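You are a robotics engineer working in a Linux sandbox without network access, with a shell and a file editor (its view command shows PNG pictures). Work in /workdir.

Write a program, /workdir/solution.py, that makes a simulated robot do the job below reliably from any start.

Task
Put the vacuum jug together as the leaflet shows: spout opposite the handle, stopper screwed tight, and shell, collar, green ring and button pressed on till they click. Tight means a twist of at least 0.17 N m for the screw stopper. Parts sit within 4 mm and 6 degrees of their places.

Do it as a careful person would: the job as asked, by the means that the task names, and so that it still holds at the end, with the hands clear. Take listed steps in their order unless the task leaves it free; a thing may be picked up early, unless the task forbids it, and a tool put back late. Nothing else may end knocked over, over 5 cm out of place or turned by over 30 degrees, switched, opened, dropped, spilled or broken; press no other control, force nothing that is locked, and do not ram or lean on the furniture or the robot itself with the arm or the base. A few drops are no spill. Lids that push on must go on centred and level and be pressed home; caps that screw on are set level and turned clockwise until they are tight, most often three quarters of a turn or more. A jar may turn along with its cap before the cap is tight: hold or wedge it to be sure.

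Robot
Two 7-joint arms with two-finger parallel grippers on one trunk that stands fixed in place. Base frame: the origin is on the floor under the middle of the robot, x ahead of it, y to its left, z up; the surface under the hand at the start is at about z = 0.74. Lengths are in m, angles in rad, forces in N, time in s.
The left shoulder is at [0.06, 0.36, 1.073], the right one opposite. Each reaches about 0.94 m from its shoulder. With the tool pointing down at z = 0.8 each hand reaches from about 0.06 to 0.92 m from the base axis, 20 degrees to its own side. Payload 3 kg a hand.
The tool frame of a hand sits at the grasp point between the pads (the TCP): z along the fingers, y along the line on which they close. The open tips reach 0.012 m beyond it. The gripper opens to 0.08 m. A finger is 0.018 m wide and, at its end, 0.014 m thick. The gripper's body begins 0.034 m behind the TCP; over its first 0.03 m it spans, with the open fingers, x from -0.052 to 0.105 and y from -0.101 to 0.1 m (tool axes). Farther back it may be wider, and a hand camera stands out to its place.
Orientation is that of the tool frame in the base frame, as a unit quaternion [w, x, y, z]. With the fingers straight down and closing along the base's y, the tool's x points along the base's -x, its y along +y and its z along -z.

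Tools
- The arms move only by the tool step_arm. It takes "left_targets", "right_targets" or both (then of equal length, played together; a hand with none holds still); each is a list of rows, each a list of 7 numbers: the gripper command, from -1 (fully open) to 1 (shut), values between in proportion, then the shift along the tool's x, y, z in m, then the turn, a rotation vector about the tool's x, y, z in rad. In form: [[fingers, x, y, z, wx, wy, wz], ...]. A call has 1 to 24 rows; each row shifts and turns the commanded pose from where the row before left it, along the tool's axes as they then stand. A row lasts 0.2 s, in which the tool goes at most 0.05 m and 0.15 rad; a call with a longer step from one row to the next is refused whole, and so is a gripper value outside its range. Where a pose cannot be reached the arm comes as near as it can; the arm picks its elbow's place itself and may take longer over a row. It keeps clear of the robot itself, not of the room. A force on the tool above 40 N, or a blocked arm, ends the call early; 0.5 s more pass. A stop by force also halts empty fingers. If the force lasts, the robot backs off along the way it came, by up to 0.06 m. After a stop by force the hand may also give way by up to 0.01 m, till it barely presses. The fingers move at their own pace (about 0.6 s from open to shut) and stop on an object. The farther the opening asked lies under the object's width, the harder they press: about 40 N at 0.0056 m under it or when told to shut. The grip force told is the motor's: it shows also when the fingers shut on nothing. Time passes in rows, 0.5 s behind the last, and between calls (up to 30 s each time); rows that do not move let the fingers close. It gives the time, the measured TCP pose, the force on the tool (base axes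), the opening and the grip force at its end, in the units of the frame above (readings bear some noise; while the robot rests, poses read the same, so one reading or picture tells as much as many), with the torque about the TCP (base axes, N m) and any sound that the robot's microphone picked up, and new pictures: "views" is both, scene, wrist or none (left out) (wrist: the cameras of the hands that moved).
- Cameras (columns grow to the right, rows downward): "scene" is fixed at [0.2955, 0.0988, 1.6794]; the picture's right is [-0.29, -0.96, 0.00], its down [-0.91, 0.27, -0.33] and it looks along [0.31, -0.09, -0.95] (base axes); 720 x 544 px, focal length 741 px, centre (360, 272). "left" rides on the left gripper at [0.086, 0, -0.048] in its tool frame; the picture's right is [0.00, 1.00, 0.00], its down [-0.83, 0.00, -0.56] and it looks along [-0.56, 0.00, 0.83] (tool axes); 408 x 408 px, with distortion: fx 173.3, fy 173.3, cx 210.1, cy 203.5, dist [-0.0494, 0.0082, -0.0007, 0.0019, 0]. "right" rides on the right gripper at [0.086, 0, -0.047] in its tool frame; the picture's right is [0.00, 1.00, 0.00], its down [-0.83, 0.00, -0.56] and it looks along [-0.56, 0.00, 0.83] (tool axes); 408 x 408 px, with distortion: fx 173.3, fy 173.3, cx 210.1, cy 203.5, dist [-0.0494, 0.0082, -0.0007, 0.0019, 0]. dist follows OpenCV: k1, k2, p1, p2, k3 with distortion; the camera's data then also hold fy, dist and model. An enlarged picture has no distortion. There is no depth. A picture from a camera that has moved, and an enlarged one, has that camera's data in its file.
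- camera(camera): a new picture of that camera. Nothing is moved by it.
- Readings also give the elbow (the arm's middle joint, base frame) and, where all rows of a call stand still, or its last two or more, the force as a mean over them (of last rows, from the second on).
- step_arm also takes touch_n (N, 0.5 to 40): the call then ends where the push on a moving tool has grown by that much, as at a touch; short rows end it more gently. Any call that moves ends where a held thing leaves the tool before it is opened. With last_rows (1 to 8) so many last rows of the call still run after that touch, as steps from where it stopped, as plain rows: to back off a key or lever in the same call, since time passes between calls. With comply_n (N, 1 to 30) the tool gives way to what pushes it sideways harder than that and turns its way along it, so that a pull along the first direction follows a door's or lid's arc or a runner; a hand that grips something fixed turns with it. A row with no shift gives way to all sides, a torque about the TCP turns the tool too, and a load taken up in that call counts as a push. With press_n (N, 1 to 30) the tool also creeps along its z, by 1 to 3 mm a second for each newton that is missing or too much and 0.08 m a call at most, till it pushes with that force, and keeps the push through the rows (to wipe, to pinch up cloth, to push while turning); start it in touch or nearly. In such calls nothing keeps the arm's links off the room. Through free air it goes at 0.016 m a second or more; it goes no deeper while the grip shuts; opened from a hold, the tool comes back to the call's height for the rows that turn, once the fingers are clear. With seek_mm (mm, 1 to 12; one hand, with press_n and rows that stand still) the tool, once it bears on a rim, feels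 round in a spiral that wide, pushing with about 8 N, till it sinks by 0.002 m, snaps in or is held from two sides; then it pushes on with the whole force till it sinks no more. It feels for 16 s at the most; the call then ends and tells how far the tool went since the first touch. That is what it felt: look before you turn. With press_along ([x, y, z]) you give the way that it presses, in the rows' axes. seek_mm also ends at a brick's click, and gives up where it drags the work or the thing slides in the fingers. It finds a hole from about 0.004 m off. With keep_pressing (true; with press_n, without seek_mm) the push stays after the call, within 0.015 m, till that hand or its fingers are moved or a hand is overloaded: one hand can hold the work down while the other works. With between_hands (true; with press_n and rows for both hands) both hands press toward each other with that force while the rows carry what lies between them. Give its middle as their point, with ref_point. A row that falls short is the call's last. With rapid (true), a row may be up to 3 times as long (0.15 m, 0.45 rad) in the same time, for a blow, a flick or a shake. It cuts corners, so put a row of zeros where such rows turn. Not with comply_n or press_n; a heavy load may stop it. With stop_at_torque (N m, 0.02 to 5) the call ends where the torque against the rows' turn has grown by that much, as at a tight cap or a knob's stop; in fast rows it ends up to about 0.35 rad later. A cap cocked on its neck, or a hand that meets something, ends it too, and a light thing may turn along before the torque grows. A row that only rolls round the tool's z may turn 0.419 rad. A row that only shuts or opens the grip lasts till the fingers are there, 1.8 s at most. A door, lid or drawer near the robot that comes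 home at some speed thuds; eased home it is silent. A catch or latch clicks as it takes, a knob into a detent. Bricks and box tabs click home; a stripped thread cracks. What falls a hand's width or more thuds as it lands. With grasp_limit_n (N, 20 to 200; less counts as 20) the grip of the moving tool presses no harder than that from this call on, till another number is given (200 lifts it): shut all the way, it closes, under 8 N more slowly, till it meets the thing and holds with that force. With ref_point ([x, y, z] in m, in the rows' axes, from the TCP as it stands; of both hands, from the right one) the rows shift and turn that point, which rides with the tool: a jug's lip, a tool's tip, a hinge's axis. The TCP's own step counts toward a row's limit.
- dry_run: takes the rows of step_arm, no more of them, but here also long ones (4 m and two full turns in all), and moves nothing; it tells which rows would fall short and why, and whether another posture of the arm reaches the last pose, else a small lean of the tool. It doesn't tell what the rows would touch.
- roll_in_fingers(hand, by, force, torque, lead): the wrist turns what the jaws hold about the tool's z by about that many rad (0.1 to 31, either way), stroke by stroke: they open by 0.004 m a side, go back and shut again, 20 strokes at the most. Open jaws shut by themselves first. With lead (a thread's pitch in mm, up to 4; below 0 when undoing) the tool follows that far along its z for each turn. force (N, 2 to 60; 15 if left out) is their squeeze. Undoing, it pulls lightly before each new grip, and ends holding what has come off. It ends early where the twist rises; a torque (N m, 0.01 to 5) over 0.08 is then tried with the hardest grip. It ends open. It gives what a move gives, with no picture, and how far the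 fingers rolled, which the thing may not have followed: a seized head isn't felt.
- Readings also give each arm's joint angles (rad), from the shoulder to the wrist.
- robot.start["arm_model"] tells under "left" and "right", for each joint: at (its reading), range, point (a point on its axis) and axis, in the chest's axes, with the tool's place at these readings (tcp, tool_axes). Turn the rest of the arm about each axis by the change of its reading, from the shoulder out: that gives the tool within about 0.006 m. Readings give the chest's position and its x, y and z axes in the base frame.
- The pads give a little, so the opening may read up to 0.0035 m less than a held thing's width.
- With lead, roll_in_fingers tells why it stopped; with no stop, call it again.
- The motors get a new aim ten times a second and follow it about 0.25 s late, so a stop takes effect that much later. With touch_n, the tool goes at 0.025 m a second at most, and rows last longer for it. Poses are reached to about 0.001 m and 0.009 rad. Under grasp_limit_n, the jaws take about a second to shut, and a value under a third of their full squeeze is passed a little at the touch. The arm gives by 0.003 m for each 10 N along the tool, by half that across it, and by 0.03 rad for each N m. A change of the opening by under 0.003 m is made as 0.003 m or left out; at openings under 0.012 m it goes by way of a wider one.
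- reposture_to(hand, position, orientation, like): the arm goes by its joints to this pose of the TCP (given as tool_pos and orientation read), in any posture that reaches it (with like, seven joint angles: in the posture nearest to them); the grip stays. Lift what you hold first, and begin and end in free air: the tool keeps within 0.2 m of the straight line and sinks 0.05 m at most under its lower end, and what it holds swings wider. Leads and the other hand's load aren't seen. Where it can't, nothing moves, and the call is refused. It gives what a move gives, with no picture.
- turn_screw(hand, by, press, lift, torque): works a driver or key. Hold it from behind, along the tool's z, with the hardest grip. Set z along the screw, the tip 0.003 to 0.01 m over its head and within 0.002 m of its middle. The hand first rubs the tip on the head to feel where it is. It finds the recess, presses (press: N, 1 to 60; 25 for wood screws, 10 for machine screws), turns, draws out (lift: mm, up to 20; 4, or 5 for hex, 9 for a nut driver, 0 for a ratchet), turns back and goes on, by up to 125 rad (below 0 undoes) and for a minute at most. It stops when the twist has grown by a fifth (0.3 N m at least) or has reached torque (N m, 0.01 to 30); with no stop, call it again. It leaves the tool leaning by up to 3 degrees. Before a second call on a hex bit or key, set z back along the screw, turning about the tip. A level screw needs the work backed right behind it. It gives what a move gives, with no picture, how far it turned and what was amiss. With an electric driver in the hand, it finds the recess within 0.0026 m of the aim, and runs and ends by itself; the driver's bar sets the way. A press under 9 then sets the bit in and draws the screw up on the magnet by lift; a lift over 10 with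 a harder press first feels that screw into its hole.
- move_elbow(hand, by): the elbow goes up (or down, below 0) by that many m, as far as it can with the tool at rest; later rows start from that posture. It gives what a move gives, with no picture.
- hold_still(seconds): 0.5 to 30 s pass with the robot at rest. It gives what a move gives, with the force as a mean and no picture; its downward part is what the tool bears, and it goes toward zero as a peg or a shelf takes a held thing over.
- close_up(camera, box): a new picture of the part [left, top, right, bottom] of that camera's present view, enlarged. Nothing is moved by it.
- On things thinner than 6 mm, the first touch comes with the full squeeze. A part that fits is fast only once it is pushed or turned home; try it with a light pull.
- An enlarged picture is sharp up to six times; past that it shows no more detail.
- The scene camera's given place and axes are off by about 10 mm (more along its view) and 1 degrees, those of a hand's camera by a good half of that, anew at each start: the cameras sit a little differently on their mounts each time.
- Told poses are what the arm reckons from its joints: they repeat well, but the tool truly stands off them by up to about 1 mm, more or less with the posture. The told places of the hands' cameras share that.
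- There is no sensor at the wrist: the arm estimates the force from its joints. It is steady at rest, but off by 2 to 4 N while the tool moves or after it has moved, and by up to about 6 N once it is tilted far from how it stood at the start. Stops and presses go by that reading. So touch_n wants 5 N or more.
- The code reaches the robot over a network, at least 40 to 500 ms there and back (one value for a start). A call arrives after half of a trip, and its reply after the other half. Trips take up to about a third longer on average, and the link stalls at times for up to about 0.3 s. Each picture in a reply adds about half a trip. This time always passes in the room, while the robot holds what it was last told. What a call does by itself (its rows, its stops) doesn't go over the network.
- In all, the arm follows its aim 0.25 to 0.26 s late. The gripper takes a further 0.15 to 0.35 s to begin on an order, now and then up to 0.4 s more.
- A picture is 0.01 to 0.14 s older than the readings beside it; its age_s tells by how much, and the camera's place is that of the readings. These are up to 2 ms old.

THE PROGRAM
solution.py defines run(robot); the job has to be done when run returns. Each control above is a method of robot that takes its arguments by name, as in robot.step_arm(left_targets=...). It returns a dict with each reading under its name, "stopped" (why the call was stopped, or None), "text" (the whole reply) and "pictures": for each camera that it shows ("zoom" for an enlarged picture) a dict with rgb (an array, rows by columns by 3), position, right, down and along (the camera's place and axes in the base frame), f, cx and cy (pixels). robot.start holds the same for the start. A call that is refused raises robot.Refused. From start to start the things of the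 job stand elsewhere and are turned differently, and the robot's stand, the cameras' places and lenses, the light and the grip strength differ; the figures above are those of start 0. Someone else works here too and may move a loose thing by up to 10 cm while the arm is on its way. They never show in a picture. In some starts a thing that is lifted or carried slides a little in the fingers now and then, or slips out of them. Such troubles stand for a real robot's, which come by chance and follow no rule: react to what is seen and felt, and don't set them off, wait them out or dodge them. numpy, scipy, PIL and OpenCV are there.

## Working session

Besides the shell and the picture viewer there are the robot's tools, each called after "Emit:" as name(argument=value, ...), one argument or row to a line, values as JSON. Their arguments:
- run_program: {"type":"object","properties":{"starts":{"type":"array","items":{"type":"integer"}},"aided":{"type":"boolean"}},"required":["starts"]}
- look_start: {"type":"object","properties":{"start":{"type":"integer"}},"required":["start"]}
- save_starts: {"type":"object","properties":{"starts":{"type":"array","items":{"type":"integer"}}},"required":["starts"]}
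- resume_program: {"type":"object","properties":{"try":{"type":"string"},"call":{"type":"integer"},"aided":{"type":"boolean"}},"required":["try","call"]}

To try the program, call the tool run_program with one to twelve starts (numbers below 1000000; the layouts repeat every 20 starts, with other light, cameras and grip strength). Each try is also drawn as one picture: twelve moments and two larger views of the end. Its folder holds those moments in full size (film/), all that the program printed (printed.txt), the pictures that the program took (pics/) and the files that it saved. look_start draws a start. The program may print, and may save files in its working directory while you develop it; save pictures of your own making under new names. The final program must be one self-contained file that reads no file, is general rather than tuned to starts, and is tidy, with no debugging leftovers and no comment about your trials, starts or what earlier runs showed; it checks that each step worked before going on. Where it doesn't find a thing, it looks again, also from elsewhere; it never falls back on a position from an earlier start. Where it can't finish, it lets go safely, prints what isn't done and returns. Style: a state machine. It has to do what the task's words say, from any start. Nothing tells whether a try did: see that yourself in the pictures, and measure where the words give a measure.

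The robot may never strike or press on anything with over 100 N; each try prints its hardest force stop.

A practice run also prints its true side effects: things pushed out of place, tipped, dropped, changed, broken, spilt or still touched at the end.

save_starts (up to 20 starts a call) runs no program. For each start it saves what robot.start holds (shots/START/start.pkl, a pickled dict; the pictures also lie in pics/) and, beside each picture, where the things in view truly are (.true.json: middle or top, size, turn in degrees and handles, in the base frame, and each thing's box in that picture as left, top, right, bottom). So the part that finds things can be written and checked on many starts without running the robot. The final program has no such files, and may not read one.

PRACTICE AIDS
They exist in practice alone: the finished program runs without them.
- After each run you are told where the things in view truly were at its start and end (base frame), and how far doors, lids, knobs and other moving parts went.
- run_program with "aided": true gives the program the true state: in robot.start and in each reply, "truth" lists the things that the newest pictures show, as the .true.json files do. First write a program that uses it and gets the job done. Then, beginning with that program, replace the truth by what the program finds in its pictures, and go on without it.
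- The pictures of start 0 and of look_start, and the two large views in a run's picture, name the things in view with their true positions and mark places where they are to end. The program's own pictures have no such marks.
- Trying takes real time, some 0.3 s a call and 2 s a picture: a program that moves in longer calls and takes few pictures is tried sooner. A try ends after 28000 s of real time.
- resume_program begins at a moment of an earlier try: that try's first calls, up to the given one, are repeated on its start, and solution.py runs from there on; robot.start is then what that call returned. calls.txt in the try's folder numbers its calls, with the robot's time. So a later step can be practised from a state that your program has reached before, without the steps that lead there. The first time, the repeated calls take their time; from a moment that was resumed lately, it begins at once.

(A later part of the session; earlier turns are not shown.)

```bash
cd /workdir; cat dev/exp1.py dev/r1.py; cat dev/mk.py
```

```text
# ---------------------------------------------------------------- experiment
import pickle, base64, time
np.set_printoptions(suppress=True, precision=2, linewidth=170)
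NAMES={'jug foot':'foot','liner cushion':'cushion','mirrored flask liner':'liner','neck seal':'seal','tea leaf basket':'basket','steel jug shell':'shell','spout collar':'collar','screw stopper':'stopper','marker ring':'ring','pouring button':'button'}
GZ=dict(cushion=.019,liner=.157,shell=.1675,seal=.0195,collar=.036,basket=.084,stopper=.034,ring=.0145,button=.0225)
GW=dict(cushion=.0432,liner=.044,shell=.052,seal=.0492,collar=.06,basket=.008,stopper=.0512,ring=.047,button=.028)
SEAT=dict(foot=0,cushion=5,liner=21,shell=16,seal=179,collar=171,basket=143,stopper=200,ring=236,button=235)
ENTRY=dict(cushion=6,liner=13,shell=16,seal=6,collar=22,basket=75,stopper=25,ring=8,button=9)
ONTO=dict(cushion='foot',liner='foot',shell='liner',seal='liner',collar='shell',basket='collar',stopper='collar',ring='stopper',button='stopper')
def true_pose(name,t):
    a=np.radians(t['yaw']);c=np.array(t['centre'])
    if name=='shell' and t['tilt']>45:
        ax=heading(a-np.pi/2);h=-heading(a)*np.cos(0.49)-UP*np.sin(0.49);mid=c-0.0245*h;mid[2]=0.7925
        return Pose(mid-0.084*ax,np.column_stack([-h,np.cross(ax,-h),ax]))
    c=c+heading(a)*{'shell':0.0245,'collar':-0.01}.get(name,0);c[2]=t['foot_top_z'][0]
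    return upright(c,a)
def box_cloud(pose,size,sp=0.012):
    ax=[np.linspace(-s/2,s/2,int(s/sp)+2) for s in size];g=np.stack(np.meshgrid(*ax,indexing='ij'),-1).reshape(-1,3)
    return pose.place(g[(np.abs(g)>np.array(size)/2-1e-6).any(1)&(g[:,2]>-size[2]/2+1e-6)])
def true_fixtures(things):
    out=[]
    for t in things:
        if t['name']=='jug leaflet':
            a=np.radians(t['yaw']);w=heading(a);b=heading(a+np.pi/2);c=np.array(t['centre']);c[2]=0.74;f=c-0.097*b
            out.append(np.array([f+u*w+v*(0.134*b+0.265*UP) for u in np.linspace(-.21,.21,36) for v in np.linspace(0,1,25)]))
        elif 'board' in t['name']:
            c=np.array(t['centre']);c[2]=0.825
            out.append(box_cloud(upright(c),(0.09,0.32,0.17),0.015))
    return np.vstack(out) if out else np.zeros((0,3))
class Spy:
    def __init__(s,robot):
        s.robot=robot;s.start=robot.start;s.truth={};s.n=0;s.note(robot.start);s.Refused=robot.Refused;s.last=None
    def note(s,o):
        for t in o.get('truth',[]) or []: s.truth[t['name'] if 'board' not in t['name'] else t['name']+str(round(t['centre'][0],2))]=t
    def __getattr__(s,k):
        def call(**a):
            s.n+=1;o=getattr(s.robot,k)(**a);s.note(o)
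            if 'pictures' in o and o['pictures']: s.last=o['pictures']
            odd=[l[:200] for l in o['text'].split('\n') if not l.startswith(('left_','right_','left ','right ','chest','t:','stops so far'))]
            if k not in('close_up','camera') and (odd or o['stopped']): print('     #',s.n,k,odd,[x for x in o if not x.startswith(('left_','right_','chest')) and x not in('t','text','stopped','truth','pictures')])
            return o
        return call
def mm(v): return (np.asarray(v)*1e3).round(2)
FINE=dict(SHAPES,liner=LINER_NECK,shell=SHELL_NECK)
class Job:
    def __init__(s,robot):
        s.r=robot;s.arms=[Arm(robot,'left'),Arm(robot,'right')];s.parts={};s.fitted=['foot'];s.held=None;s.log=[]
    def look(s,arm,name,pose,margin,tag,sh=None):
        sh=sh or FINE[name];pts=pose.place(sh.hull)
        v=arm.look(np.vstack([pts+margin*d for d in np.vstack([np.eye(3),-np.eye(3)])]))
        s.log.append(dict(tag=tag,name=name,pic=s.r.last['zoom'],hand=arm.side,opening=arm.opening,pose=(pose.p,pose.R),fix=(arm.camera.fix.p,arm.camera.fix.R),mount=(arm.camera.mount.p,arm.camera.mount.R),held=s.held and (s.held[0],s.held[1].p,s.held[1].R),call=s.r.n))
        if s.held and s.held[0]!=name: v.hide((arm.pose@s.held[1]).place(SHAPES[s.held[0]].hull))
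        return v
    def obstacles(s,*skip):
        return np.vstack([s.fixtures]+[p.place(SHAPES[k].cloud) for k,p in s.parts.items() if k not in skip and not (s.held and k==s.held[0])])
    def load(s): return s.held and s.held[1].place(SHAPES[s.held[0]].cloud)
    def travel(s,arm,goal):
        op=(1-arm.fingers)*0.04 if not s.held else arm.opening
        arm.move(*route(arm,goal,op,s.obstacles(),s.load()))
        if np.linalg.norm(arm.pose.p-goal.p)>0.003: print('   travel err',mm(arm.pose.p-goal.p),arm.stopped)
    def vantage(s,arm,top,R,back,height):
        op=(1-arm.fingers)*0.04 if not s.held else arm.opening
        O=s.obstacles();ahead=unit((-R[:,0])*[1,1,0])
        for b in (back,(back+0.086)/2,0.086):
            for h in np.arange(height,0.4,0.02):
                tool=Pose(top-b*ahead+h*UP-R@arm.camera.mount.p,R)
                if descent_clearance(arm,tool,op,O,s.load())>0.015: return tool
    def calibrate(s,arm):
        foot,sh=s.parts['foot'],SHAPES['foot'];views=[];mounts=[]
        az=bearing(foot.p-arm.shoulder)
        for roll,back,h in [(1.6,.086,.12),(0.2,.24,.2),(0.2,0,.12),(0.2,.086,.36),(-1.4,.086,.12),(-2.9,.086,.12),(-2.9,0,.3)]:
            tool=s.vantage(arm,foot.p+.034*UP,tool_down([0,0,0],az+arm.sign*roll).R,back,h)
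            if tool is None: continue
            s.travel(arm,tool);told=Pose(arm.pose.p-arm.bias,arm.pose.R)
            views.append(s.look(arm,'foot',foot,0.015,'cal'));mounts.append(told.inverse()@views[-1].told)
        foot,miss,q=calibrate(arm.camera,views,foot);print('cal',arm.side,mm(arm.camera.fix.p),mm(miss),q)
        print('   foot vs truth',mm(foot.p-s.parts['foot'].p),'mount',mm(np.mean([m.p for m in mounts],0)),mm(arm.camera.mount.p))
        arm.camera.mount=Pose(np.mean([m.p for m in mounts],0),Rotation.from_matrix([m.R for m in mounts]).mean().as_matrix())
        s.parts['foot']=foot;arm.calibrated=True
    def use(s,arm):
        for o in s.arms:
            park=tool_down([0.3,o.sign*0.56,1.15],o.sign*0.5)
            if o is not arm and apart(o.pose.p,park.p)>0.05: s.travel(o,park)
        if not arm.calibrated: s.calibrate(arm)
    def sight(s,arm,name,R,reach=0.006,sh=None):
        sh=sh or FINE[name];pose=s.parts[name];H=SHAPES[name].height
        s.travel(arm,s.vantage(arm,pose.p+H*UP,R,0,0.1))
        v=s.look(arm,name,pose,reach,'top',sh)
        st=home_in([v],sh,pose,[reach,reach,0])
        rods=name=='collar' and name not in s.fitted
        p,q=fit([v],sh,st,doubt(.001,.0003,0,0.05*rods),rods=rods)
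        print('   top',name,mm(p.p-pose.p),'q %.2f'%q,'h %.3f'%(v.pose.p[2]-pose.p[2]-H))
        s.parts[name]=p.at_height(pose.p[2]);return v
    def settle(s,arm,goal,tol=0.0003,tries=4):
        for i in range(tries):
            arm.move(goal)
            if np.linalg.norm((arm.pose.p-goal.p)[:2])<tol: break
    def pick(s,arm,name,yaws=np.arange(36)*np.pi/18,force=40):
        sh=SHAPES[name];O=s.obstacles(name);op=min(GW[name]+0.014,0.08);P=s.parts[name]
        def score(y):
            t=tool_down(P.p+GZ[name]*UP,y);return descent_clearance(arm,t,op,O)-0.002*abs(arm.posture(t)[2]+0.3)
        yaw=max(yaws,key=score);R=tool_down([0,0,0],yaw).R
        print('pick',name,arm.side,'yaw %.2f gap %.3f'%(yaw,score(yaw)),'call',s.r.n)
        arm.set_fingers(op)
        if s.r.truth: s.parts[name]=true_pose(name,[t for k,t in s.r.truth.items() if NAMES.get(k)==name][0])
        v1=s.sight(arm,name,R);P=s.parts[name]
        s.travel(arm,Pose(P.p+(sh.height+0.035)*UP,R))
        v2=s.look(arm,name,P,0.004,'top2');rods=name=='collar';sh=FINE[name]
        P2,q=fit([v1,v2],sh,home_in([v1,v2],sh,P,[.001,.001,.002]),doubt(.001,.001,0,0.03*rods),rods=rods)
        print('   both',mm(P2.p-P.p),'z',mm(P2.p[2]-.74),'q %.2f'%q);P=P2
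        if fit([v2],sh,P,doubt(.0003,.0003))[1]<0.35:
            assert s.r.n<420
            s.r.camera(camera=arm.side);s.parts[name]=true_pose(name,[t for k,t in s.r.truth.items() if NAMES.get(k)==name][0]);y=s.parts[name].yaw
            return s.pick(arm,name,[y,y+np.pi] if name=='collar' else yaws,force)
        goal=Pose([P.p[0],P.p[1],TABLE_Z+GZ[name]],R)
        arm.move(goal.raised(0.004),step=0.015);s.settle(arm,goal,0.0005,2)
        arm.grip(0.043 if name=='seal' else 0,grasp_limit_n=force)
        assert arm.opening>0.004
        s.held=(name,arm.pose.inverse()@P);s.inhand(arm,P);print('   held',mm(s.held[1].p))
        arm.move(arm.pose.raised(0.04),step=0.02);s.inhand(arm)
    def inhand(s,arm,P=None):
        name,h=s.held;sh=FINE[name];v=s.look(arm,name,arm.pose@h,0.003,'hand');P=P or arm.pose@h;rods=name=='collar';T=arm.pose
        st=home_in([v],sh,P,[0,.002,.003],T.R)
        H,q=fit([v],sh,st,[.00005,.001,.001,.01,.02,.03*rods],Pose(P.place(sh.middle),T.R),rods=rods)
        print('   inhand',mm((H.place(sh.middle)-P.place(sh.middle))@T.R),'tilt',mm(turn_of(H.R@P.R.T)@T.R),'q %.2f'%q,'w %.4f'%arm.opening,'F',arm.force)
        if name in('liner','shell','cushion'): H=Pose(P.p+H.place(sh.middle)-P.place(sh.middle),P.R)
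        s.held=(name,T.inverse()@H);return v
    def skirt(s,arm,reach=0.008,foot=False):
        P=arm.pose@s.held[1];v=s.look(arm,'shell',P,0.008,'skirt',SHELL_SKIRT);P=arm.pose@s.held[1];neck=P.place([0,0,.165])
        B,q=fit([v],SHELL_SKIRT,home_in([v],SHELL_SKIRT,P,[reach,reach,0]),doubt(.001,0))
        R=turn(np.cross(P.axis,unit(neck-B.p)))@P.R;H=Pose(neck-0.165*R[:,2],R)
        B,q=fit([v],SHELL_SKIRT,H,[0,0,0,.005,.005,0],Pose(neck));H=B
        s.held=('shell',arm.pose.inverse()@H);txt='   skirt %s q %.2f'%(mm(H.p-P.p),q)
        if foot:
            v.hide(H.place(SHAPES['shell'].hull));F0=s.parts['foot'];sh=SHAPES['foot']
            F,q=fit([v],sh,home_in([v],sh,F0,[.002,.002,0]),doubt(.001,0));txt+=' foot %s q %.2f'%(mm(F.p-F0.p),q);s.foot_seen=F
        print(txt);return H
    def erect(s,arm):
        S=s.parts['shell'];sh=SHAPES['shell'];O=s.obstacles('shell');best=[]
        def grasp(S,lean,side): return tool_down(S.place([0,0,.1545+.009*np.cos(lean)+.012*np.sin(lean)]),bearing(S.axis)+(side<0)*np.pi,side*lean)
        spot=S.place(sh.middle);spot[2]=TABLE_Z
        for lean in (0.55,0.8,1.05):
            for side in(1,-1):
                g=grasp(S,lean,side);gap=descent_clearance(arm,g,0.07,O)
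                if gap<=0: continue
                h=g.inverse()@S;load=h.place(sh.cloud)
                for y in np.arange(12)*np.pi/6:
                    t=upright(spot,y)@h.inverse();g2=descent_clearance(arm,t,0.07,O,load)
                    el,wr,roll=arm.posture(t);bend=np.arccos(unit(wr-el)@t.axis)
                    best.append((min(gap,g2)-0.002*abs(roll-arm.posture(g)[2])-0.02*max(0,0.9-bend),lean,side,y,gap,g2,bend))
        _,lean,side,y,*r=max(best);print('erect',lean,side,y,np.round(r,3),'call',s.r.n)
        arm.set_fingers(0.07);R=tool_down([0,0,0],bearing(S.axis)+(side<0)*np.pi).R
        s.travel(arm,s.vantage(arm,S.place([0,0,.13])+.0525*UP,R,0,0.14));v=s.look(arm,'shell',S,0.01,'lying',sh)
        st=home_in([v],sh,S,[.008,.008,0],rods=True);S1,q=fit([v],sh,st,doubt(.002,.001,0,.03),Pose(S.place(sh.middle)),True)
        print('   lying',mm(S1.place([0,0,.165])-S.place([0,0,.165])),mm(turn_of(S1.R@S.R.T)),'q %.2f'%q);S=S1
        g=grasp(S,lean,side);s.travel(arm,g.raised(0.06));v2=s.look(arm,'shell',S,0.005,'lying2',sh.between(.1,.17))
        S1,q=fit([v,v2],sh,home_in([v,v2],sh,S,[.002,.002,.002]),doubt(.002,.001,0,.02),Pose(S.place([0,0,.15])),True)
        print('   lying2',mm(S1.place([0,0,.165])-S.place([0,0,.165])),mm(turn_of(S1.R@S.R.T)),'q %.2f'%q);S=S1;g=grasp(S,lean,side)
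        arm.move(g.raised(0.01),step=0.015);arm.play(arm.rows([g]),touch_n=6);print('   at',mm(arm.pose.p-g.p),arm.force)
        arm.grip(0,grasp_limit_n=200);s.held=('shell',arm.pose.inverse()@S);print('   w',arm.opening,arm.force)
        def pivot(tag,lo,hi):
            P=arm.pose@s.held[1];v=s.look(arm,'shell',P,0.05,tag,sh);T=arm.pose;P=T@s.held[1];hinge=Pose([0,0,.005])
            st,_=best_match([v],sh,[T@hinge@Pose(R=turn([0,side*a,0]))@hinge.inverse()@s.held[1] for a in np.arange(lo,hi,.03)],grid(.001,[.004,.002,.004])@T.R.T,.001,8)
            H,q=fit([v],sh,st,[.002,.001,.002,.03,.03,.02],T,True);print('   pivot',mm((H.place([0,0,.165])-P.place([0,0,.165]))@T.R),mm(turn_of(H.R@P.R.T)@T.R),'q %.2f'%q,'w',arm.opening,arm.force);s.tru('shell');s.held=('shell',T.inverse()@H)
        arm.move(arm.pose.at_height(0.945),step=0.012);pivot('lifted',-1.2,0.1)
        spot=((arm.pose@s.held[1]).place([0,0,.165])+S.place(sh.middle))/2*[1,1,0]+TABLE_Z*UP
        for i in range(4):
            P=arm.pose@s.held[1];y=Pose(R=turn(unit(np.cross(P.axis,UP))*P.tilt)@P.R).yaw
            if P.tilt<0.04: break
            t=upright(spot+.035*UP,y)@s.held[1].inverse();arm.move(*arm.sweep(arm.pose,t));pivot('upright',-0.8,0.3)
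        t=upright(spot,y)@s.held[1].inverse();arm.move(t.raised(.008));arm.play(arm.rows([t.raised(-0.006)]),touch_n=6);print('   down',mm(arm.pose.p-t.p),arm.force)
        arm.grip(0.07);s.held=None;s.parts['shell']=upright(spot,y);arm.play([[arm.fingers,0,0,-.02,0,0,0]]*2);arm.move(arm.pose.raised(0.04));s.r.camera(camera=arm.side);s.tru('shell')
    def seat_shell(s,arm):
        F=s.parts['foot'];yaw=s.place_yaw(arm,F.at_height(.757).p);R=tool_down([0,0,0],yaw).R
        s.sight(arm,'liner',R,0.004);N=s.parts['liner'].place([0,0,.164]);print('   liner off',mm(N-F.p))
        s.travel(arm,s.tool_for(F.at_height(.935).p,yaw));s.inhand(arm);s.skirt(arm)
        arm.move(s.tool_for(F.at_height(.925).p,yaw));arm.move(s.tool_for(F.at_height(.80).p,yaw),step=0.01);s.inhand(arm);s.skirt(arm,0.003,True)
        s.save('hover')
        def target(z):
            b=s.foot_seen.at_height(.774).p;ax=unit(N*[1,1,0]+.925*UP-b);h=s.held[1];Rr=turn(np.cross((R@h.R)[:,2],ax))@R
            return Pose(b+(z-.774)*UP-Rr@h.p,Rr)
        for z in (.783,.780,.778,.777):
            arm.move(target(z));H=s.skirt(arm,0.001,True);print('   z',z,'bottom',mm(H.p-s.foot_seen.p),'neck',mm(H.place([0,0,.151])-N)[:2],arm.force)
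        F0=arm.force.copy();out=[];arm.move(target(.7755))
        for i in range(18):
            arm.play([[arm.fingers,*(-0.002*UP@arm.pose.R).tolist(),0,0,0]]);P=arm.pose@s.held[1];out.append('%.1f:%.1f'%((P.p[2]-.757)*1e3,arm.force[2]-F0[2]))
            if arm.force[2]-F0[2]>(8 if P.p[2]>.768 else 30) or arm.stopped: break
        print('   creep',' '.join(out),arm.force-F0);s.inhand(arm);s.tru('shell','liner','foot')
    def tool_for(s,p,yaw):
        h=s.held[1];R=tool_down([0,0,0],yaw).R;part=R@h.R
        level=turn(np.cross(part[:,2],UP));R=level@R
        return Pose(p-R@h.p,R)
    def place_yaw(s,arm,p,yaws=np.arange(24)*np.pi/12):
        O=s.obstacles(*s.fitted);name=s.held[0]
        def score(y):
            t=s.tool_for(p,y);return descent_clearance(arm,t,GW[name]+0.008,O)-0.002*abs(arm.posture(t)[2]+0.3)
        return max(yaws,key=score)
    def over(s,arm,yaws=np.arange(24)*np.pi/12):
        name=s.held[0];z=TABLE_Z+SEAT[name]*MM;on=ONTO[name]
        yaw=s.place_yaw(arm,s.parts['foot'].at_height(z).p,yaws)
        v1=s.sight(arm,on,tool_down([0,0,0],yaw).R,0.004);T=s.parts[on]
        hover=T.at_height(z+(ENTRY[name]+20)*MM).p
        s.travel(arm,s.tool_for(hover,yaw))
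        v2=s.look(arm,on,T,0.003,'hover');T2,q=fit([v1,v2],FINE[on],home_in([v1,v2],FINE[on],T,[.001,.001,.002]),doubt(.001,.001))
        print('   hover',on,mm(T2.p-T.p),'z',mm(T2.p[2]-.74),'q %.2f'%q,'yaw %.2f'%yaw);s.parts[on]=T2.at_height(T.p[2])
        s.inhand(arm)
        return T2.at_height(z).p,yaw
    def creep(s,arm,p,yaw,z0,fmax,dz=0.002,zmin=-0.015,**k):
        s.settle(arm,s.tool_for(p+(z0+.002)*UP,yaw));s.settle(arm,s.tool_for(p+z0*UP,yaw));F0=arm.force.copy();z=z0;out=[]
        while z>zmin:
            arm.play([[arm.fingers,*(-dz*UP@arm.pose.R).tolist(),0,0,0]],**k);z-=dz
            P=arm.pose@s.held[1];out.append('%.1f:%.1f'%((P.p[2]-p[2])*1e3,arm.force[2]-F0[2]))
            if arm.force[2]-F0[2]>fmax or arm.stopped: break
        print('   creep',' '.join(out),'xy',mm(P.p-p)[:2],'F',arm.force-F0,'w %.4f'%arm.opening)
    def release(s,arm,gap=0.008,up=0.05):
        name,h=s.held;P=arm.pose@h
        arm.grip(min(GW[name]+gap,0.08));s.held=None
        s.parts[name]=upright(P.p,P.yaw).at_height(TABLE_Z+SEAT[name]*MM)
        arm.play([[arm.fingers,0,0,-up/3,0,0,0]]*3)
        return name
    def tru(s,*names):
        for k,t in s.r.truth.items():
            if NAMES.get(k) in names: print('   T',NAMES[k],mm(true_pose(NAMES[k],t).p-s.parts['foot'].p),'yaw',t['yaw'],'tilt',t['tilt'],t['foot_top_z'])
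    def arm_for(s,name):
        a=min(s.arms,key=lambda a:apart(a.shoulder,s.parts[name].p));s.use(a);return a
    def survey(s):
        L,A=s.arms
        for x,dy,pitch in [(0.36,0.115,-0.05),(0.59,0.115,0.3),(0.59,-0.115,0.3),(0.36,-0.115,-0.05)][1:]:
            rl=L.rows([tool_down([x,0.165+dy,1.1],0,pitch)]);rr=A.rows([tool_down([x,-0.185+dy,1.1],0,pitch)])
            n=max(len(rl),len(rr))+1
            o=s.r.step_arm(left_targets=rl+L.still(n-len(rl)),right_targets=rr+A.still(n-len(rr)),views='wrist');L.read(o);A.read(o)
        s.parts={NAMES[k]:true_pose(NAMES[k],t) for k,t in s.r.truth.items() if k in NAMES};s.fixtures=true_fixtures(s.r.truth.values())
    def save(s,tag):
        pk=lambda P:(P.p,P.R)
        pickle.dump(dict(n=s.r.n,parts={k:pk(p) for k,p in s.parts.items()},fitted=s.fitted,held=s.held and (s.held[0],pk(s.held[1])),truth=s.r.truth,
            arms=[(pk(a.camera.fix),pk(a.camera.mount),a.calibrated,a.fingers,a.bias) for a in s.arms]),open(f'state_{tag}.pkl','wb'));print('== state',tag,'call',s.r.n)
    def dump(s): pickle.dump(s.log,open('log.pkl','wb'))
def resume(robot,state,start):
    st=pickle.load(open(state,'rb'));r=Spy(robot);r.truth=st['truth'];r.n=st['n']
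    r.start=dict(robot.hold_still(seconds=0.5));r.n+=1;r.start['pictures']=pickle.load(open(f'/workdir/shots/{start%20}/start.pkl','rb'))['pictures']
    J=Job(r);J.parts={k:Pose(*p) for k,p in st['parts'].items()};J.fitted=st['fitted'];J.held=st['held'] and (st['held'][0],Pose(*st['held'][1]));J.fixtures=true_fixtures(r.truth.values())
    for a,(f,m,c,g,b) in zip(J.arms,st['arms']): a.camera.fix=Pose(*f);a.camera.mount=Pose(*m);a.calibrated=c;a.fingers=g;a.bias=b;a.read(r.start)
    return J
def screw(J,L):
    m0=L.moment.copy();out=[];y0=bearing(L.pose.R[:,1]);z0=L.pose.p[2];tot=0
    for i in range(16):
        L.play([[1,0,0,0.0002,0,0,0.3]]);tot+=0.3
        out.append('%.1f:z%.1f m%.3f F%.1f'%(tot,(L.pose.p[2]-z0)*1e3,L.moment[2]-m0[2],L.force[2]))
        if i%4==3: J.r.camera(camera=L.side);J.tru('stopper','collar','shell')
        if abs(L.moment[2]-m0[2])>0.35 or L.stopped: break
    print(' | '.join(out))
def run(robot):
    J=Job(Spy(robot))
    try:
        J.survey();L,A=J.arms;J.use(A);J.use(L)
        arm=J.arm_for('cushion');J.pick(arm,'cushion',force=20);p,yaw=J.over(arm);J.creep(arm,p,yaw,0.008,3,dz=0.0015);J.fitted.append(J.release(arm,0.006))
        J.use(L);J.pick(L,'liner');p,yaw=J.over(L);J.creep(L,p,yaw,0.004,3,dz=0.0015);J.fitted.append(J.release(L))
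        J.erect(L)
        y=J.parts['shell'].yaw;J.pick(L,'shell',[y+np.pi/2,y-np.pi/2],200);J.skirt(L);J.seat_shell(L)
        L.play([[1,0,0,-0.008,0,0,0]]);J.fitted.append(J.release(L));J.parts['shell']=upright(J.parts['foot'].at_height(.756).p,J.parts['shell'].yaw);J.save('shell')
        L=J.arm_for('seal');J.pick(L,'seal',force=20);p,yaw=J.over(L);J.creep(L,p,yaw,0.008,4,dz=0.0015);J.fitted.append(J.release(L));J.sight(L,'seal',tool_down([0,0,0],yaw).R);J.tru('seal');J.save('seal')
        L=J.arm_for('collar');y=J.parts['collar'].yaw;J.pick(L,'collar',[y+d for d in (-.4,0,.4,np.pi-.4,np.pi,np.pi+.4)],200);C=L.pose@J.held[1]
        ONTO['collar']='seal'
        yaw=bearing(-L.pose.R[:,0])+J.parts['shell'].yaw-C.yaw
        p,yaw=J.over(L,[yaw]);J.creep(L,p,yaw,0.024,30,dz=0.002,zmin=-0.025);J.inhand(L);J.tru('collar','shell');L.play([[1,0,0,-0.008,0,0,0]]);J.fitted.append(J.release(L))
        J.sight(L,'collar',tool_down([0,0,0],yaw).R);J.tru('collar','shell');J.save('collar')
        L=J.arm_for('basket');J.pick(L,'basket',force=20);p,yaw=J.over(L);J.creep(L,p,yaw,0.08,3,dz=0.004,zmin=-0.01);J.tru('basket');J.fitted.append(J.release(L))
        J.sight(L,'collar',tool_down([0,0,0],yaw).R);J.tru('basket','collar');J.save('basket')
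        L=J.arm_for('stopper');J.pick(L,'stopper',force=200);p,yaw=J.over(L,[bearing(J.parts['foot'].p-L.shoulder)+(1.8 if L.sign>0 else 3.3)]);J.creep(L,p,yaw,0.025,6,dz=0.002,zmin=-0.01);J.inhand(L);J.tru('stopper','collar');J.save('stopper')
        screw(J,L);J.save('screwed');J.fitted.append(J.release(L));J.sight(L,'stopper',L.pose.R);J.tru('stopper','collar','shell','basket')
        L=J.arm_for('ring');J.pick(L,'ring',force=20);p,yaw=J.over(L);J.creep(L,p,yaw,0.012,25,dz=0.0015,zmin=-0.012);J.inhand(L);J.tru('ring');J.fitted.append(J.release(L));J.sight(L,'stopper',L.pose.R);J.tru('ring');J.save('ring')
        L=J.arm_for('button');J.pick(L,'button',force=200);p,yaw=J.over(L);J.creep(L,p,yaw,0.014,25,dz=0.0015,zmin=-0.012);J.inhand(L);J.tru('button');J.fitted.append(J.release(L));J.sight(L,'stopper',L.pose.R);J.tru(*SHAPES)
    finally: J.dump()
import sys,glob,os
src='\n'.join(open(f).read().rstrip('\n')+'\n' for f in sorted(glob.glob('/workdir/src/[a-z]_*.py')) if os.path.basename(f)[0]<=sys.argv[1])
open('/workdir/solution.py','w').write(src+''.join('\n'+open(f).read() for f in sys.argv[2:]))
```

```bash
cd /workdir; cat dev/harness.py dev/r3.py dev/r4.py dev/t6.py dev/t12.py dev/t13.py dev/survey_prog.py dev/sheet.py dev/show.py; ls runs v; nproc; free -g
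```

```text
import sys,glob,pickle,json,os,time,re
import numpy as np,cv2
np.set_printoptions(suppress=True,precision=3,linewidth=170)
def source(upto='z'):
    return '\n'.join(open(f).read().rstrip('\n')+'\n' for f in sorted(glob.glob('/workdir/src/[a-z]_*.py')) if os.path.basename(f)[0]<=upto)
exec(compile(source(),'solution.py','exec'))
from sheet import sheet
NAMES={'jug foot':'foot','liner cushion':'cushion','mirrored flask liner':'liner','neck seal':'seal','tea leaf basket':'basket','steel jug shell':'shell','spout collar':'collar','screw stopper':'stopper','marker ring':'ring','pouring button':'button'}
LONG={v:k for k,v in NAMES.items()}
class Cam:
    def __init__(s,m=np.zeros(6),hand='left'):
        s.fix=Pose(m[:3],turn(m[3:6]))
        s.mount=Pose([0.0856,0,-0.0483] if hand=='left' else [0.0853,0,-0.0463],np.array([[0,-0.8272,-0.5619],[1,0,0],[0,-0.5619,0.8272]]))
def true_pose(name,t):
    a=np.radians(t['yaw']);c=np.array(t['centre'])
    if name=='shell' and t['tilt']>45:
        ax=heading(a-np.pi/2);h=-heading(a)*np.cos(0.49)-UP*np.sin(0.49);mid=c-0.0245*h;mid[2]=0.7925
        return Pose(mid-0.084*ax,np.column_stack([-h,np.cross(ax,-h),ax]))
    c=c+heading(a)*{'shell':0.0245,'collar':-0.01}.get(name,0);c[2]=t['foot_top_z'][0]
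    return upright(c,a)
def overlay(view,shape,pose,img=None,col=(0,255,255),k=2,rods=True,apart=5):
    if img is None: img=cv2.resize(view.rgb[:,:,::-1],None,fx=k,fy=k,interpolation=cv2.INTER_CUBIC)
    _,px,_,_=view.edges_of(shape,pose,apart,rods)
    for u,c in zip(px,view.clear[view.index(px)]):
        q=np.round((u+0.5)*k-0.5).astype(int)
        if 0<=q[0]<img.shape[1] and 0<=q[1]<img.shape[0]: img[q[1]:q[1]+2,q[0]:q[0]+2]=col if c else (255,0,255)
    return img
def box_cloud(pose,size,sp=0.012):
    ax=[np.linspace(-s/2,s/2,int(s/sp)+2) for s in size];g=np.stack(np.meshgrid(*ax,indexing='ij'),-1).reshape(-1,3)
    return pose.place(g[(np.abs(g)>np.array(size)/2-1e-6).any(1)&(g[:,2]>-size[2]/2+1e-6)])
def true_fixtures(things):
    out=[]
    for t in things:
        if t['name']=='jug leaflet':
            a=np.radians(t['yaw']);w=heading(a);b=heading(a+np.pi/2);c=np.array(t['centre']);c[2]=0.74;f=c-0.097*b
            out.append(np.array([f+u*w+v*(0.134*b+0.265*UP) for u in np.linspace(-.21,.21,36) for v in np.linspace(0,1,25)]))
        elif 'board' in t['name']:
            c=np.array(t['centre']);c[2]=0.825
            out.append(box_cloud(upright(c),(0.09,0.32,0.17),0.015))
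    return np.vstack(out) if out else np.zeros((0,3))
def true_things(start):
    T={}
    for f in glob.glob(f'/workdir/shots/{start%20}/pics/*.true.json'):
        for t in json.load(open(f))['things']: T[t['name'] if t['name'] in NAMES else t['name']+str(t['centre'])]=t
    return list(T.values())
class FakeRobot:
    def __init__(s,i): s.start=pickle.load(open(f'/workdir/shots/{i}/start.pkl','rb'))
class LogCam:
    def __init__(s,e): s.fix=Pose(*e['fix']);s.mount=Pose(*e['mount'])
def logview(e,cam=None): return View(e['pic'],cam or LogCam(e),e['opening'])
def loadlog(run): return pickle.load(open(glob.glob(f'/workdir/runs/{run}*/log.pkl')[0],'rb'))
SETS=[20,21,23,25,27,29,32,33,34,39]
def loadsurvey(n):
    S=pickle.load(open(f'/workdir/runs/010_start{n}/survey.pkl','rb'));cams={h:Cam(hand=h) for h in('left','right')}
    th=true_things(n);th+= [t for t in (S['truth'].values() if isinstance(S['truth'],dict) else S['truth'])]
    return [View(p,cams[h],0.08) for h,p in S['views']],{NAMES[t['name']]:true_pose(NAMES[t['name']],t) for t in th if t['name'] in NAMES},th
def cheat_calibrate(V,P):
    for cam in {v.camera for v in V}:
        for reach in (0.02,0.005):
            obs=[]
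            for v in V:
                if v.camera is not cam: continue
                for n in ('foot','cushion','seal','collar','stopper'):
                    if not v.clear[v.index(v.project(P[n].p))]: continue
                    p,q=fit([v],SHAPES[n],home_in([v],SHAPES[n],P[n],[reach,reach,0]),doubt(.003,0))
                    if q>0.3: obs.append((v,P[n].place(SHAPES[n].middle),v.project(p.place(SHAPES[n].middle))))
            x=least_squares(lambda x:np.r_[x/0.02,np.concatenate([v.project(X,v.told@Pose(x[:3],turn(x[3:])))-u for v,X,u in obs])*3],np.zeros(6),loss='soft_l1',x_scale=MM).x
            cam.fix=Pose(x[:3],turn(x[3:]))
def run(robot):
    J=Job(Spy(robot));L,A=J.arms;rng=np.random.default_rng(1)
    B=tool_down([.45,.1,.96],0.6);L.move(B.raised(.02));L.move(B)
    for mode in ('plain','up3','side','side+rot','half'):
        E=[]
        for t in range(5):
            G=Pose(B.p+rng.normal(0,.001,3),turn(rng.normal(0,.006,3))@B.R);L.move(G.raised(.02));L.move(G);es=[]
            for i in range(4):
                es.append([np.linalg.norm((L.pose.p-G.p)[:2])*1e3,np.linalg.norm(turn_of(L.pose.R@G.R.T)[:2])*1e3])
                if i==3: break
                side=np.cross(unit(G.p-L.shoulder),UP)*.003
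                way={'plain':[G],'up3':[G.raised(.004),G],'side':[Pose(G.p+side+.004*UP,G.R),G.raised(.004),G],
                     'side+rot':[Pose(G.p+side+.004*UP,turn([.012,.012,0])@G.R),G]}.get(mode)
                if mode=='half':
                    H=Pose(L.pose.p+.6*(G.p-L.pose.p),turn(.6*turn_of(G.R@L.pose.R.T))@L.pose.R);way=[Pose(H.p+side+.004*UP,turn([.012,.012,0])@H.R),H]
                L.play(L.rows(way))
            E.append(es)
        E=np.array(E);print(mode,'pos',np.sqrt((E[...,0]**2).mean(0)),'rot',np.sqrt((E[...,1]**2).mean(0)),'best',E[...,0].min(1))
def yaws(J,L):
    J.r.camera(camera=L.side);return ' '.join('%s %.0f'%(NAMES[k][:3],t['yaw'])+(' z%.3f'%t['foot_top_z'][0] if 'stop' in k else '') for k,t in J.r.truth.items() if NAMES.get(k) in('stopper','collar'))
def run(robot):
    J=resume(robot,'/workdir/runs/018_start5/state_screwed.pkl',5)
    try:
        L=J.arms[1]
        def show(tag): print(tag,'y%.0f z%.1f m%.2f F%.1f'%(np.degrees(bearing(L.pose.R[:,1])),L.pose.p[2]*1e3,L.moment[2],L.force[2]),yaws(J,L))
        def back(n):
            L.grip(0.064);L.play([[L.fingers,0,0,L.pose.p[2]-0.975,0,0,0]]+[[L.fingers,0,0,0,0,0,-0.375]]*n);L.grip(0,grasp_limit_n=200)
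        back(12);L.play(L.still(2)+[[1,0,0,0,0,0,0.3]]*15,press_n=14);show('a')
        L.play([[1,0,0,-0.003,0,0,0]]);show('b')
        back(12);tot=9.3;show('c')
        L.play(L.still(4),press_n=14,keep_pressing=True)
        for i in range(30):
            L.play([[1,0,0,0,0,0,0.15]],press_n=14 if i<26 else 24);tot+=.15;show('%.2f'%tot)
    finally: J.dump()
from harness import *
GZ=dict(cushion=.019,liner=.157,seal=.0195,collar=.036,basket=.075,stopper=.036,ring=.016,button=.021)
GW=dict(cushion=.0432,liner=.044,seal=.0492,collar=.06,basket=.008,stopper=.0512,ring=.047,button=.028)
ORDER=['cushion','liner','shell','seal','collar','basket','stopper','ring','button']
SEAT=dict(cushion=5,liner=21,shell=17,seal=179,collar=171,basket=145,stopper=200,ring=236,button=235)
for i in range(20):
    r=FakeRobot(i);arms=[Arm(r,'left'),Arm(r,'right')];th=true_things(i)
    P={NAMES[t['name']]:true_pose(NAMES[t['name']],t) for t in th if t['name'] in NAMES};fx=true_fixtures(th)
    F=P['foot'];line_=[];t0=time.time()
    if len(P)<10: print(i,'missing',set(SHAPES)-set(P))
    for n in ORDER:
        if n not in P: continue
        def obs(): return np.vstack([fx]+[p.place(SHAPES[k].cloud if not (k=='shell' and p.p[2]>0.75 and p.tilt<0.1) else SHAPES[k].hull) for k,p in P.items() if k!=n])
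        O=obs();res=[]
        for a in arms:
            if n=='shell':
                if P[n].tilt<0.5: g=0.03
                else:
                    c=P[n].place([0,0,0.162]);y=bearing(P[n].axis)
                    g=max(descent_clearance(a,tool_down(c,y+(0 if s>0 else np.pi),s*lean),0.066,O) for lean in (0.5,0.7) for s in (-1,1))
                pl=max(descent_clearance(a,tool_down(F.p+0.19*UP,y,0),.05,fx) for y in np.arange(12)*np.pi/6)
            else:
                g=max(descent_clearance(a,tool_down(P[n].p+GZ[n]*UP,y,0),GW[n]+0.014,O) for y in np.arange(36)*np.pi/18)
                Oj=np.vstack([fx]+[p.place(SHAPES[k].cloud) for k,p in P.items() if k!=n and apart(p.p,F.p)>0.01])
                pl=max(descent_clearance(a,tool_down(F.p+(GZ[n]+SEAT[n]*MM)*UP,y,0),GW[n]+0.008,Oj) for y in np.arange(18)*np.pi/9)
            res.append((int(g*1e3) if g>=0 else -1,int(pl*1e3) if pl>=0 else -1))
        if max(min(x) for x in res)<12: line_.append(f'{n} {res}')
        P[n]=upright(F.p+SEAT[n]*MM*UP)
    print(i,F.p[:2],'; '.join(line_),round(time.time()-t0,1))
from harness import *
for n in SETS[int(sys.argv[1])::2]:
    V,P,th=loadsurvey(n);t0=time.time()
    L=[t for t in th if t['name']=='jug leaflet'][0];a=np.radians(L['yaw'])+np.pi/2;LP=upright(np.array(L['centre'])-.097*heading(a),a)
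    lf,sc=find_leaflet(V);out=['leaf %.2f %s %.3f'%(sc,((lf.p-LP.p)[:2]*1e3).round(),lf.yaw-LP.yaw)]
    taken=lf.place(np.vstack([LEAFLET.cloud,LEAFLET.hull]))
    p,q,o=find_part(V,'foot',WORKPLACE,taken,0.008);out.append('rawfoot %.2f(%.0f)/%.2f'%(q,apart(p.p,P['foot'].p)*1e3,o))
    cheat_calibrate(V,P)
    for name in SEARCH_ORDER:
        p,q,o=find_part(V,name,WORKPLACE,taken);sh=SHAPES[name]
        out.append('%s %.2f(%.0f%s)/%.2f'%(name[:4],q,apart(p.place(sh.middle),P[name].place(sh.middle))*1e3,' %.2f'%np.linalg.norm(turn_of(p.R.T@P[name].R)) if sh.rods else '',o))
        taken=np.vstack([taken,p.place(sh.cloud)])
        for v in V: v.hide(p.place(sh.hull))
    print(n,' | '.join(out),'%.1fs'%(time.time()-t0),flush=True)
from harness import *
ims=[]
for n in SETS:
    V,P,th=loadsurvey(n);cheat_calibrate(V,P);t0=time.time()
    L=[t for t in th if t['name']=='jug leaflet'][0];a=np.radians(L['yaw'])+np.pi/2;lf=upright(np.array(L['centre'])*[1,1,0]+.74*UP-.097*heading(a),a)
    known=np.vstack([lf.place(LEAFLET.cloud)]+[p.place(SHAPES[k].cloud) for k,p in P.items()])
    for v in V:
        v.hide(lf.place(LEAFLET.hull))
        for k,p in P.items(): v.hide(p.place(SHAPES[k].hull))
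    M=TableMap(V,P,known);im=np.zeros(M.cells.shape,np.uint8);im[M.dbg[0]]=110;im[M.dbg[1]>0]=(0,0,160)
    def dot(pts,c):
        ij=((pts[:,:2]-M.AREA[0])/M.CELL).astype(int);ok=(ij>=0).all(1)&(ij<im.shape[:2]).all(1);im[ij[ok,0],ij[ok,1]]=c
    dot(known,(0,200,0));dot(true_fixtures([t for t in th if 'serving' in t['name']]),(255,200,0));dot(M.foreign,(0,255,255))
    ims.append(cv2.resize(im[::-1,::-1],None,fx=1.4,fy=1.4));print(n,M.outline.ravel(),round(time.time()-t0,1))
sheet(ims,4,'/workdir/v/a.png',SETS)
def run(robot):
    L=Arm(robot,'left');A=Arm(robot,'right')
    log=[]
    for i,(x,dy,pitch) in enumerate([(0.36,0.115,-0.05),(0.59,0.115,0.3),(0.59,-0.115,0.3),(0.36,-0.115,-0.05)]):
        z=1.10
        rl=L.rows([([x,0.165+dy,z],down(0,pitch))]);rr=A.rows([([x,-0.185+dy,z],down(0,pitch))])
        n=max(len(rl),len(rr))+1;pad=lambda r:r+[[-1,0,0,0,0,0,0]]*(n-len(r))
        o=robot.step_arm(left_targets=pad(rl),right_targets=pad(rr),views='wrist')
        L.take(o);A.take(o);L.cp,L.cR=L.p,L.R;A.cp,A.cR=A.p,A.R
        L.tr(o)
        for h in('left','right'): log.append((h,o['pictures'][h]))
    pickle.dump(dict(views=log,truth=L.truth),open('survey.pkl','wb'))
import sys,pickle,cv2,numpy as np
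def sheet(ims,cols,out,labels=None,size=None):
    ims=[cv2.resize(i,size,interpolation=cv2.INTER_AREA) if size else i.copy() for i in ims]
    if labels:
        for i,l in zip(ims,labels): cv2.putText(i,str(l),(4,16),0,0.5,(0,255,255),1)
    while len(ims)%cols: ims.append(np.zeros_like(ims[0]))
    cv2.imwrite(out,np.vstack([np.hstack(ims[i:i+cols]) for i in range(0,len(ims),cols)]))
if __name__=='__main__':
    fs=sys.argv[2:]
    ims=[pickle.load(open(f,'rb'))['pic']['rgb'][:,:,::-1].copy() if f.endswith('pkl') else cv2.imread(f) for f in fs]
    sheet(ims,int(sys.argv[1]),'/workdir/v/a.png',[f.split('/')[-1][:-4] for f in fs],size=ims[0].shape[1::-1])
from harness import *
L=loadlog(sys.argv[1]);idx=eval('np.r_['+sys.argv[2]+']');ims=[];lab=[];ov=len(sys.argv)<5 or sys.argv[4]!='raw'
for i in idx:
    if i>=len(L): break
    e=L[i];v=logview(e)
    ims.append(overlay(v,SHAPES[e['name']],Pose(*e['pose']),k=1,apart=14) if ov else v.rgb[:,:,::-1].copy());lab.append(f"{i} {e['tag']} {e['name']} c{e['call']}")
sheet(ims,int(sys.argv[3]),'/workdir/v/a.png',lab);print(len(L))
runs:
002_start4
003_start12
004_start12
005_start12
006_start12
007_start12
008_start2
009_start2
010_start20
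010_start21
010_start23
010_start25
010_start27
010_start29
010_start32
010_start33
010_start34
010_start39
011_start1
011_start5
011_start6
012_start1
012_start5
013_start5
014_start5
015_start5
016_start1
016_start7
017_start1
018_start1
018_start5
019_start1
019_start5
020_start5
021_start5
022_start5
023_start5
024_start5
025_start1
025_start5

v:
a.png
g0.png
g1.png
g2.png
g3.png
g4.png
2
               total        used        free      shared  buff/cache   available
Mem:               3           0           3           0           0           3
Swap:              0           0           0
```

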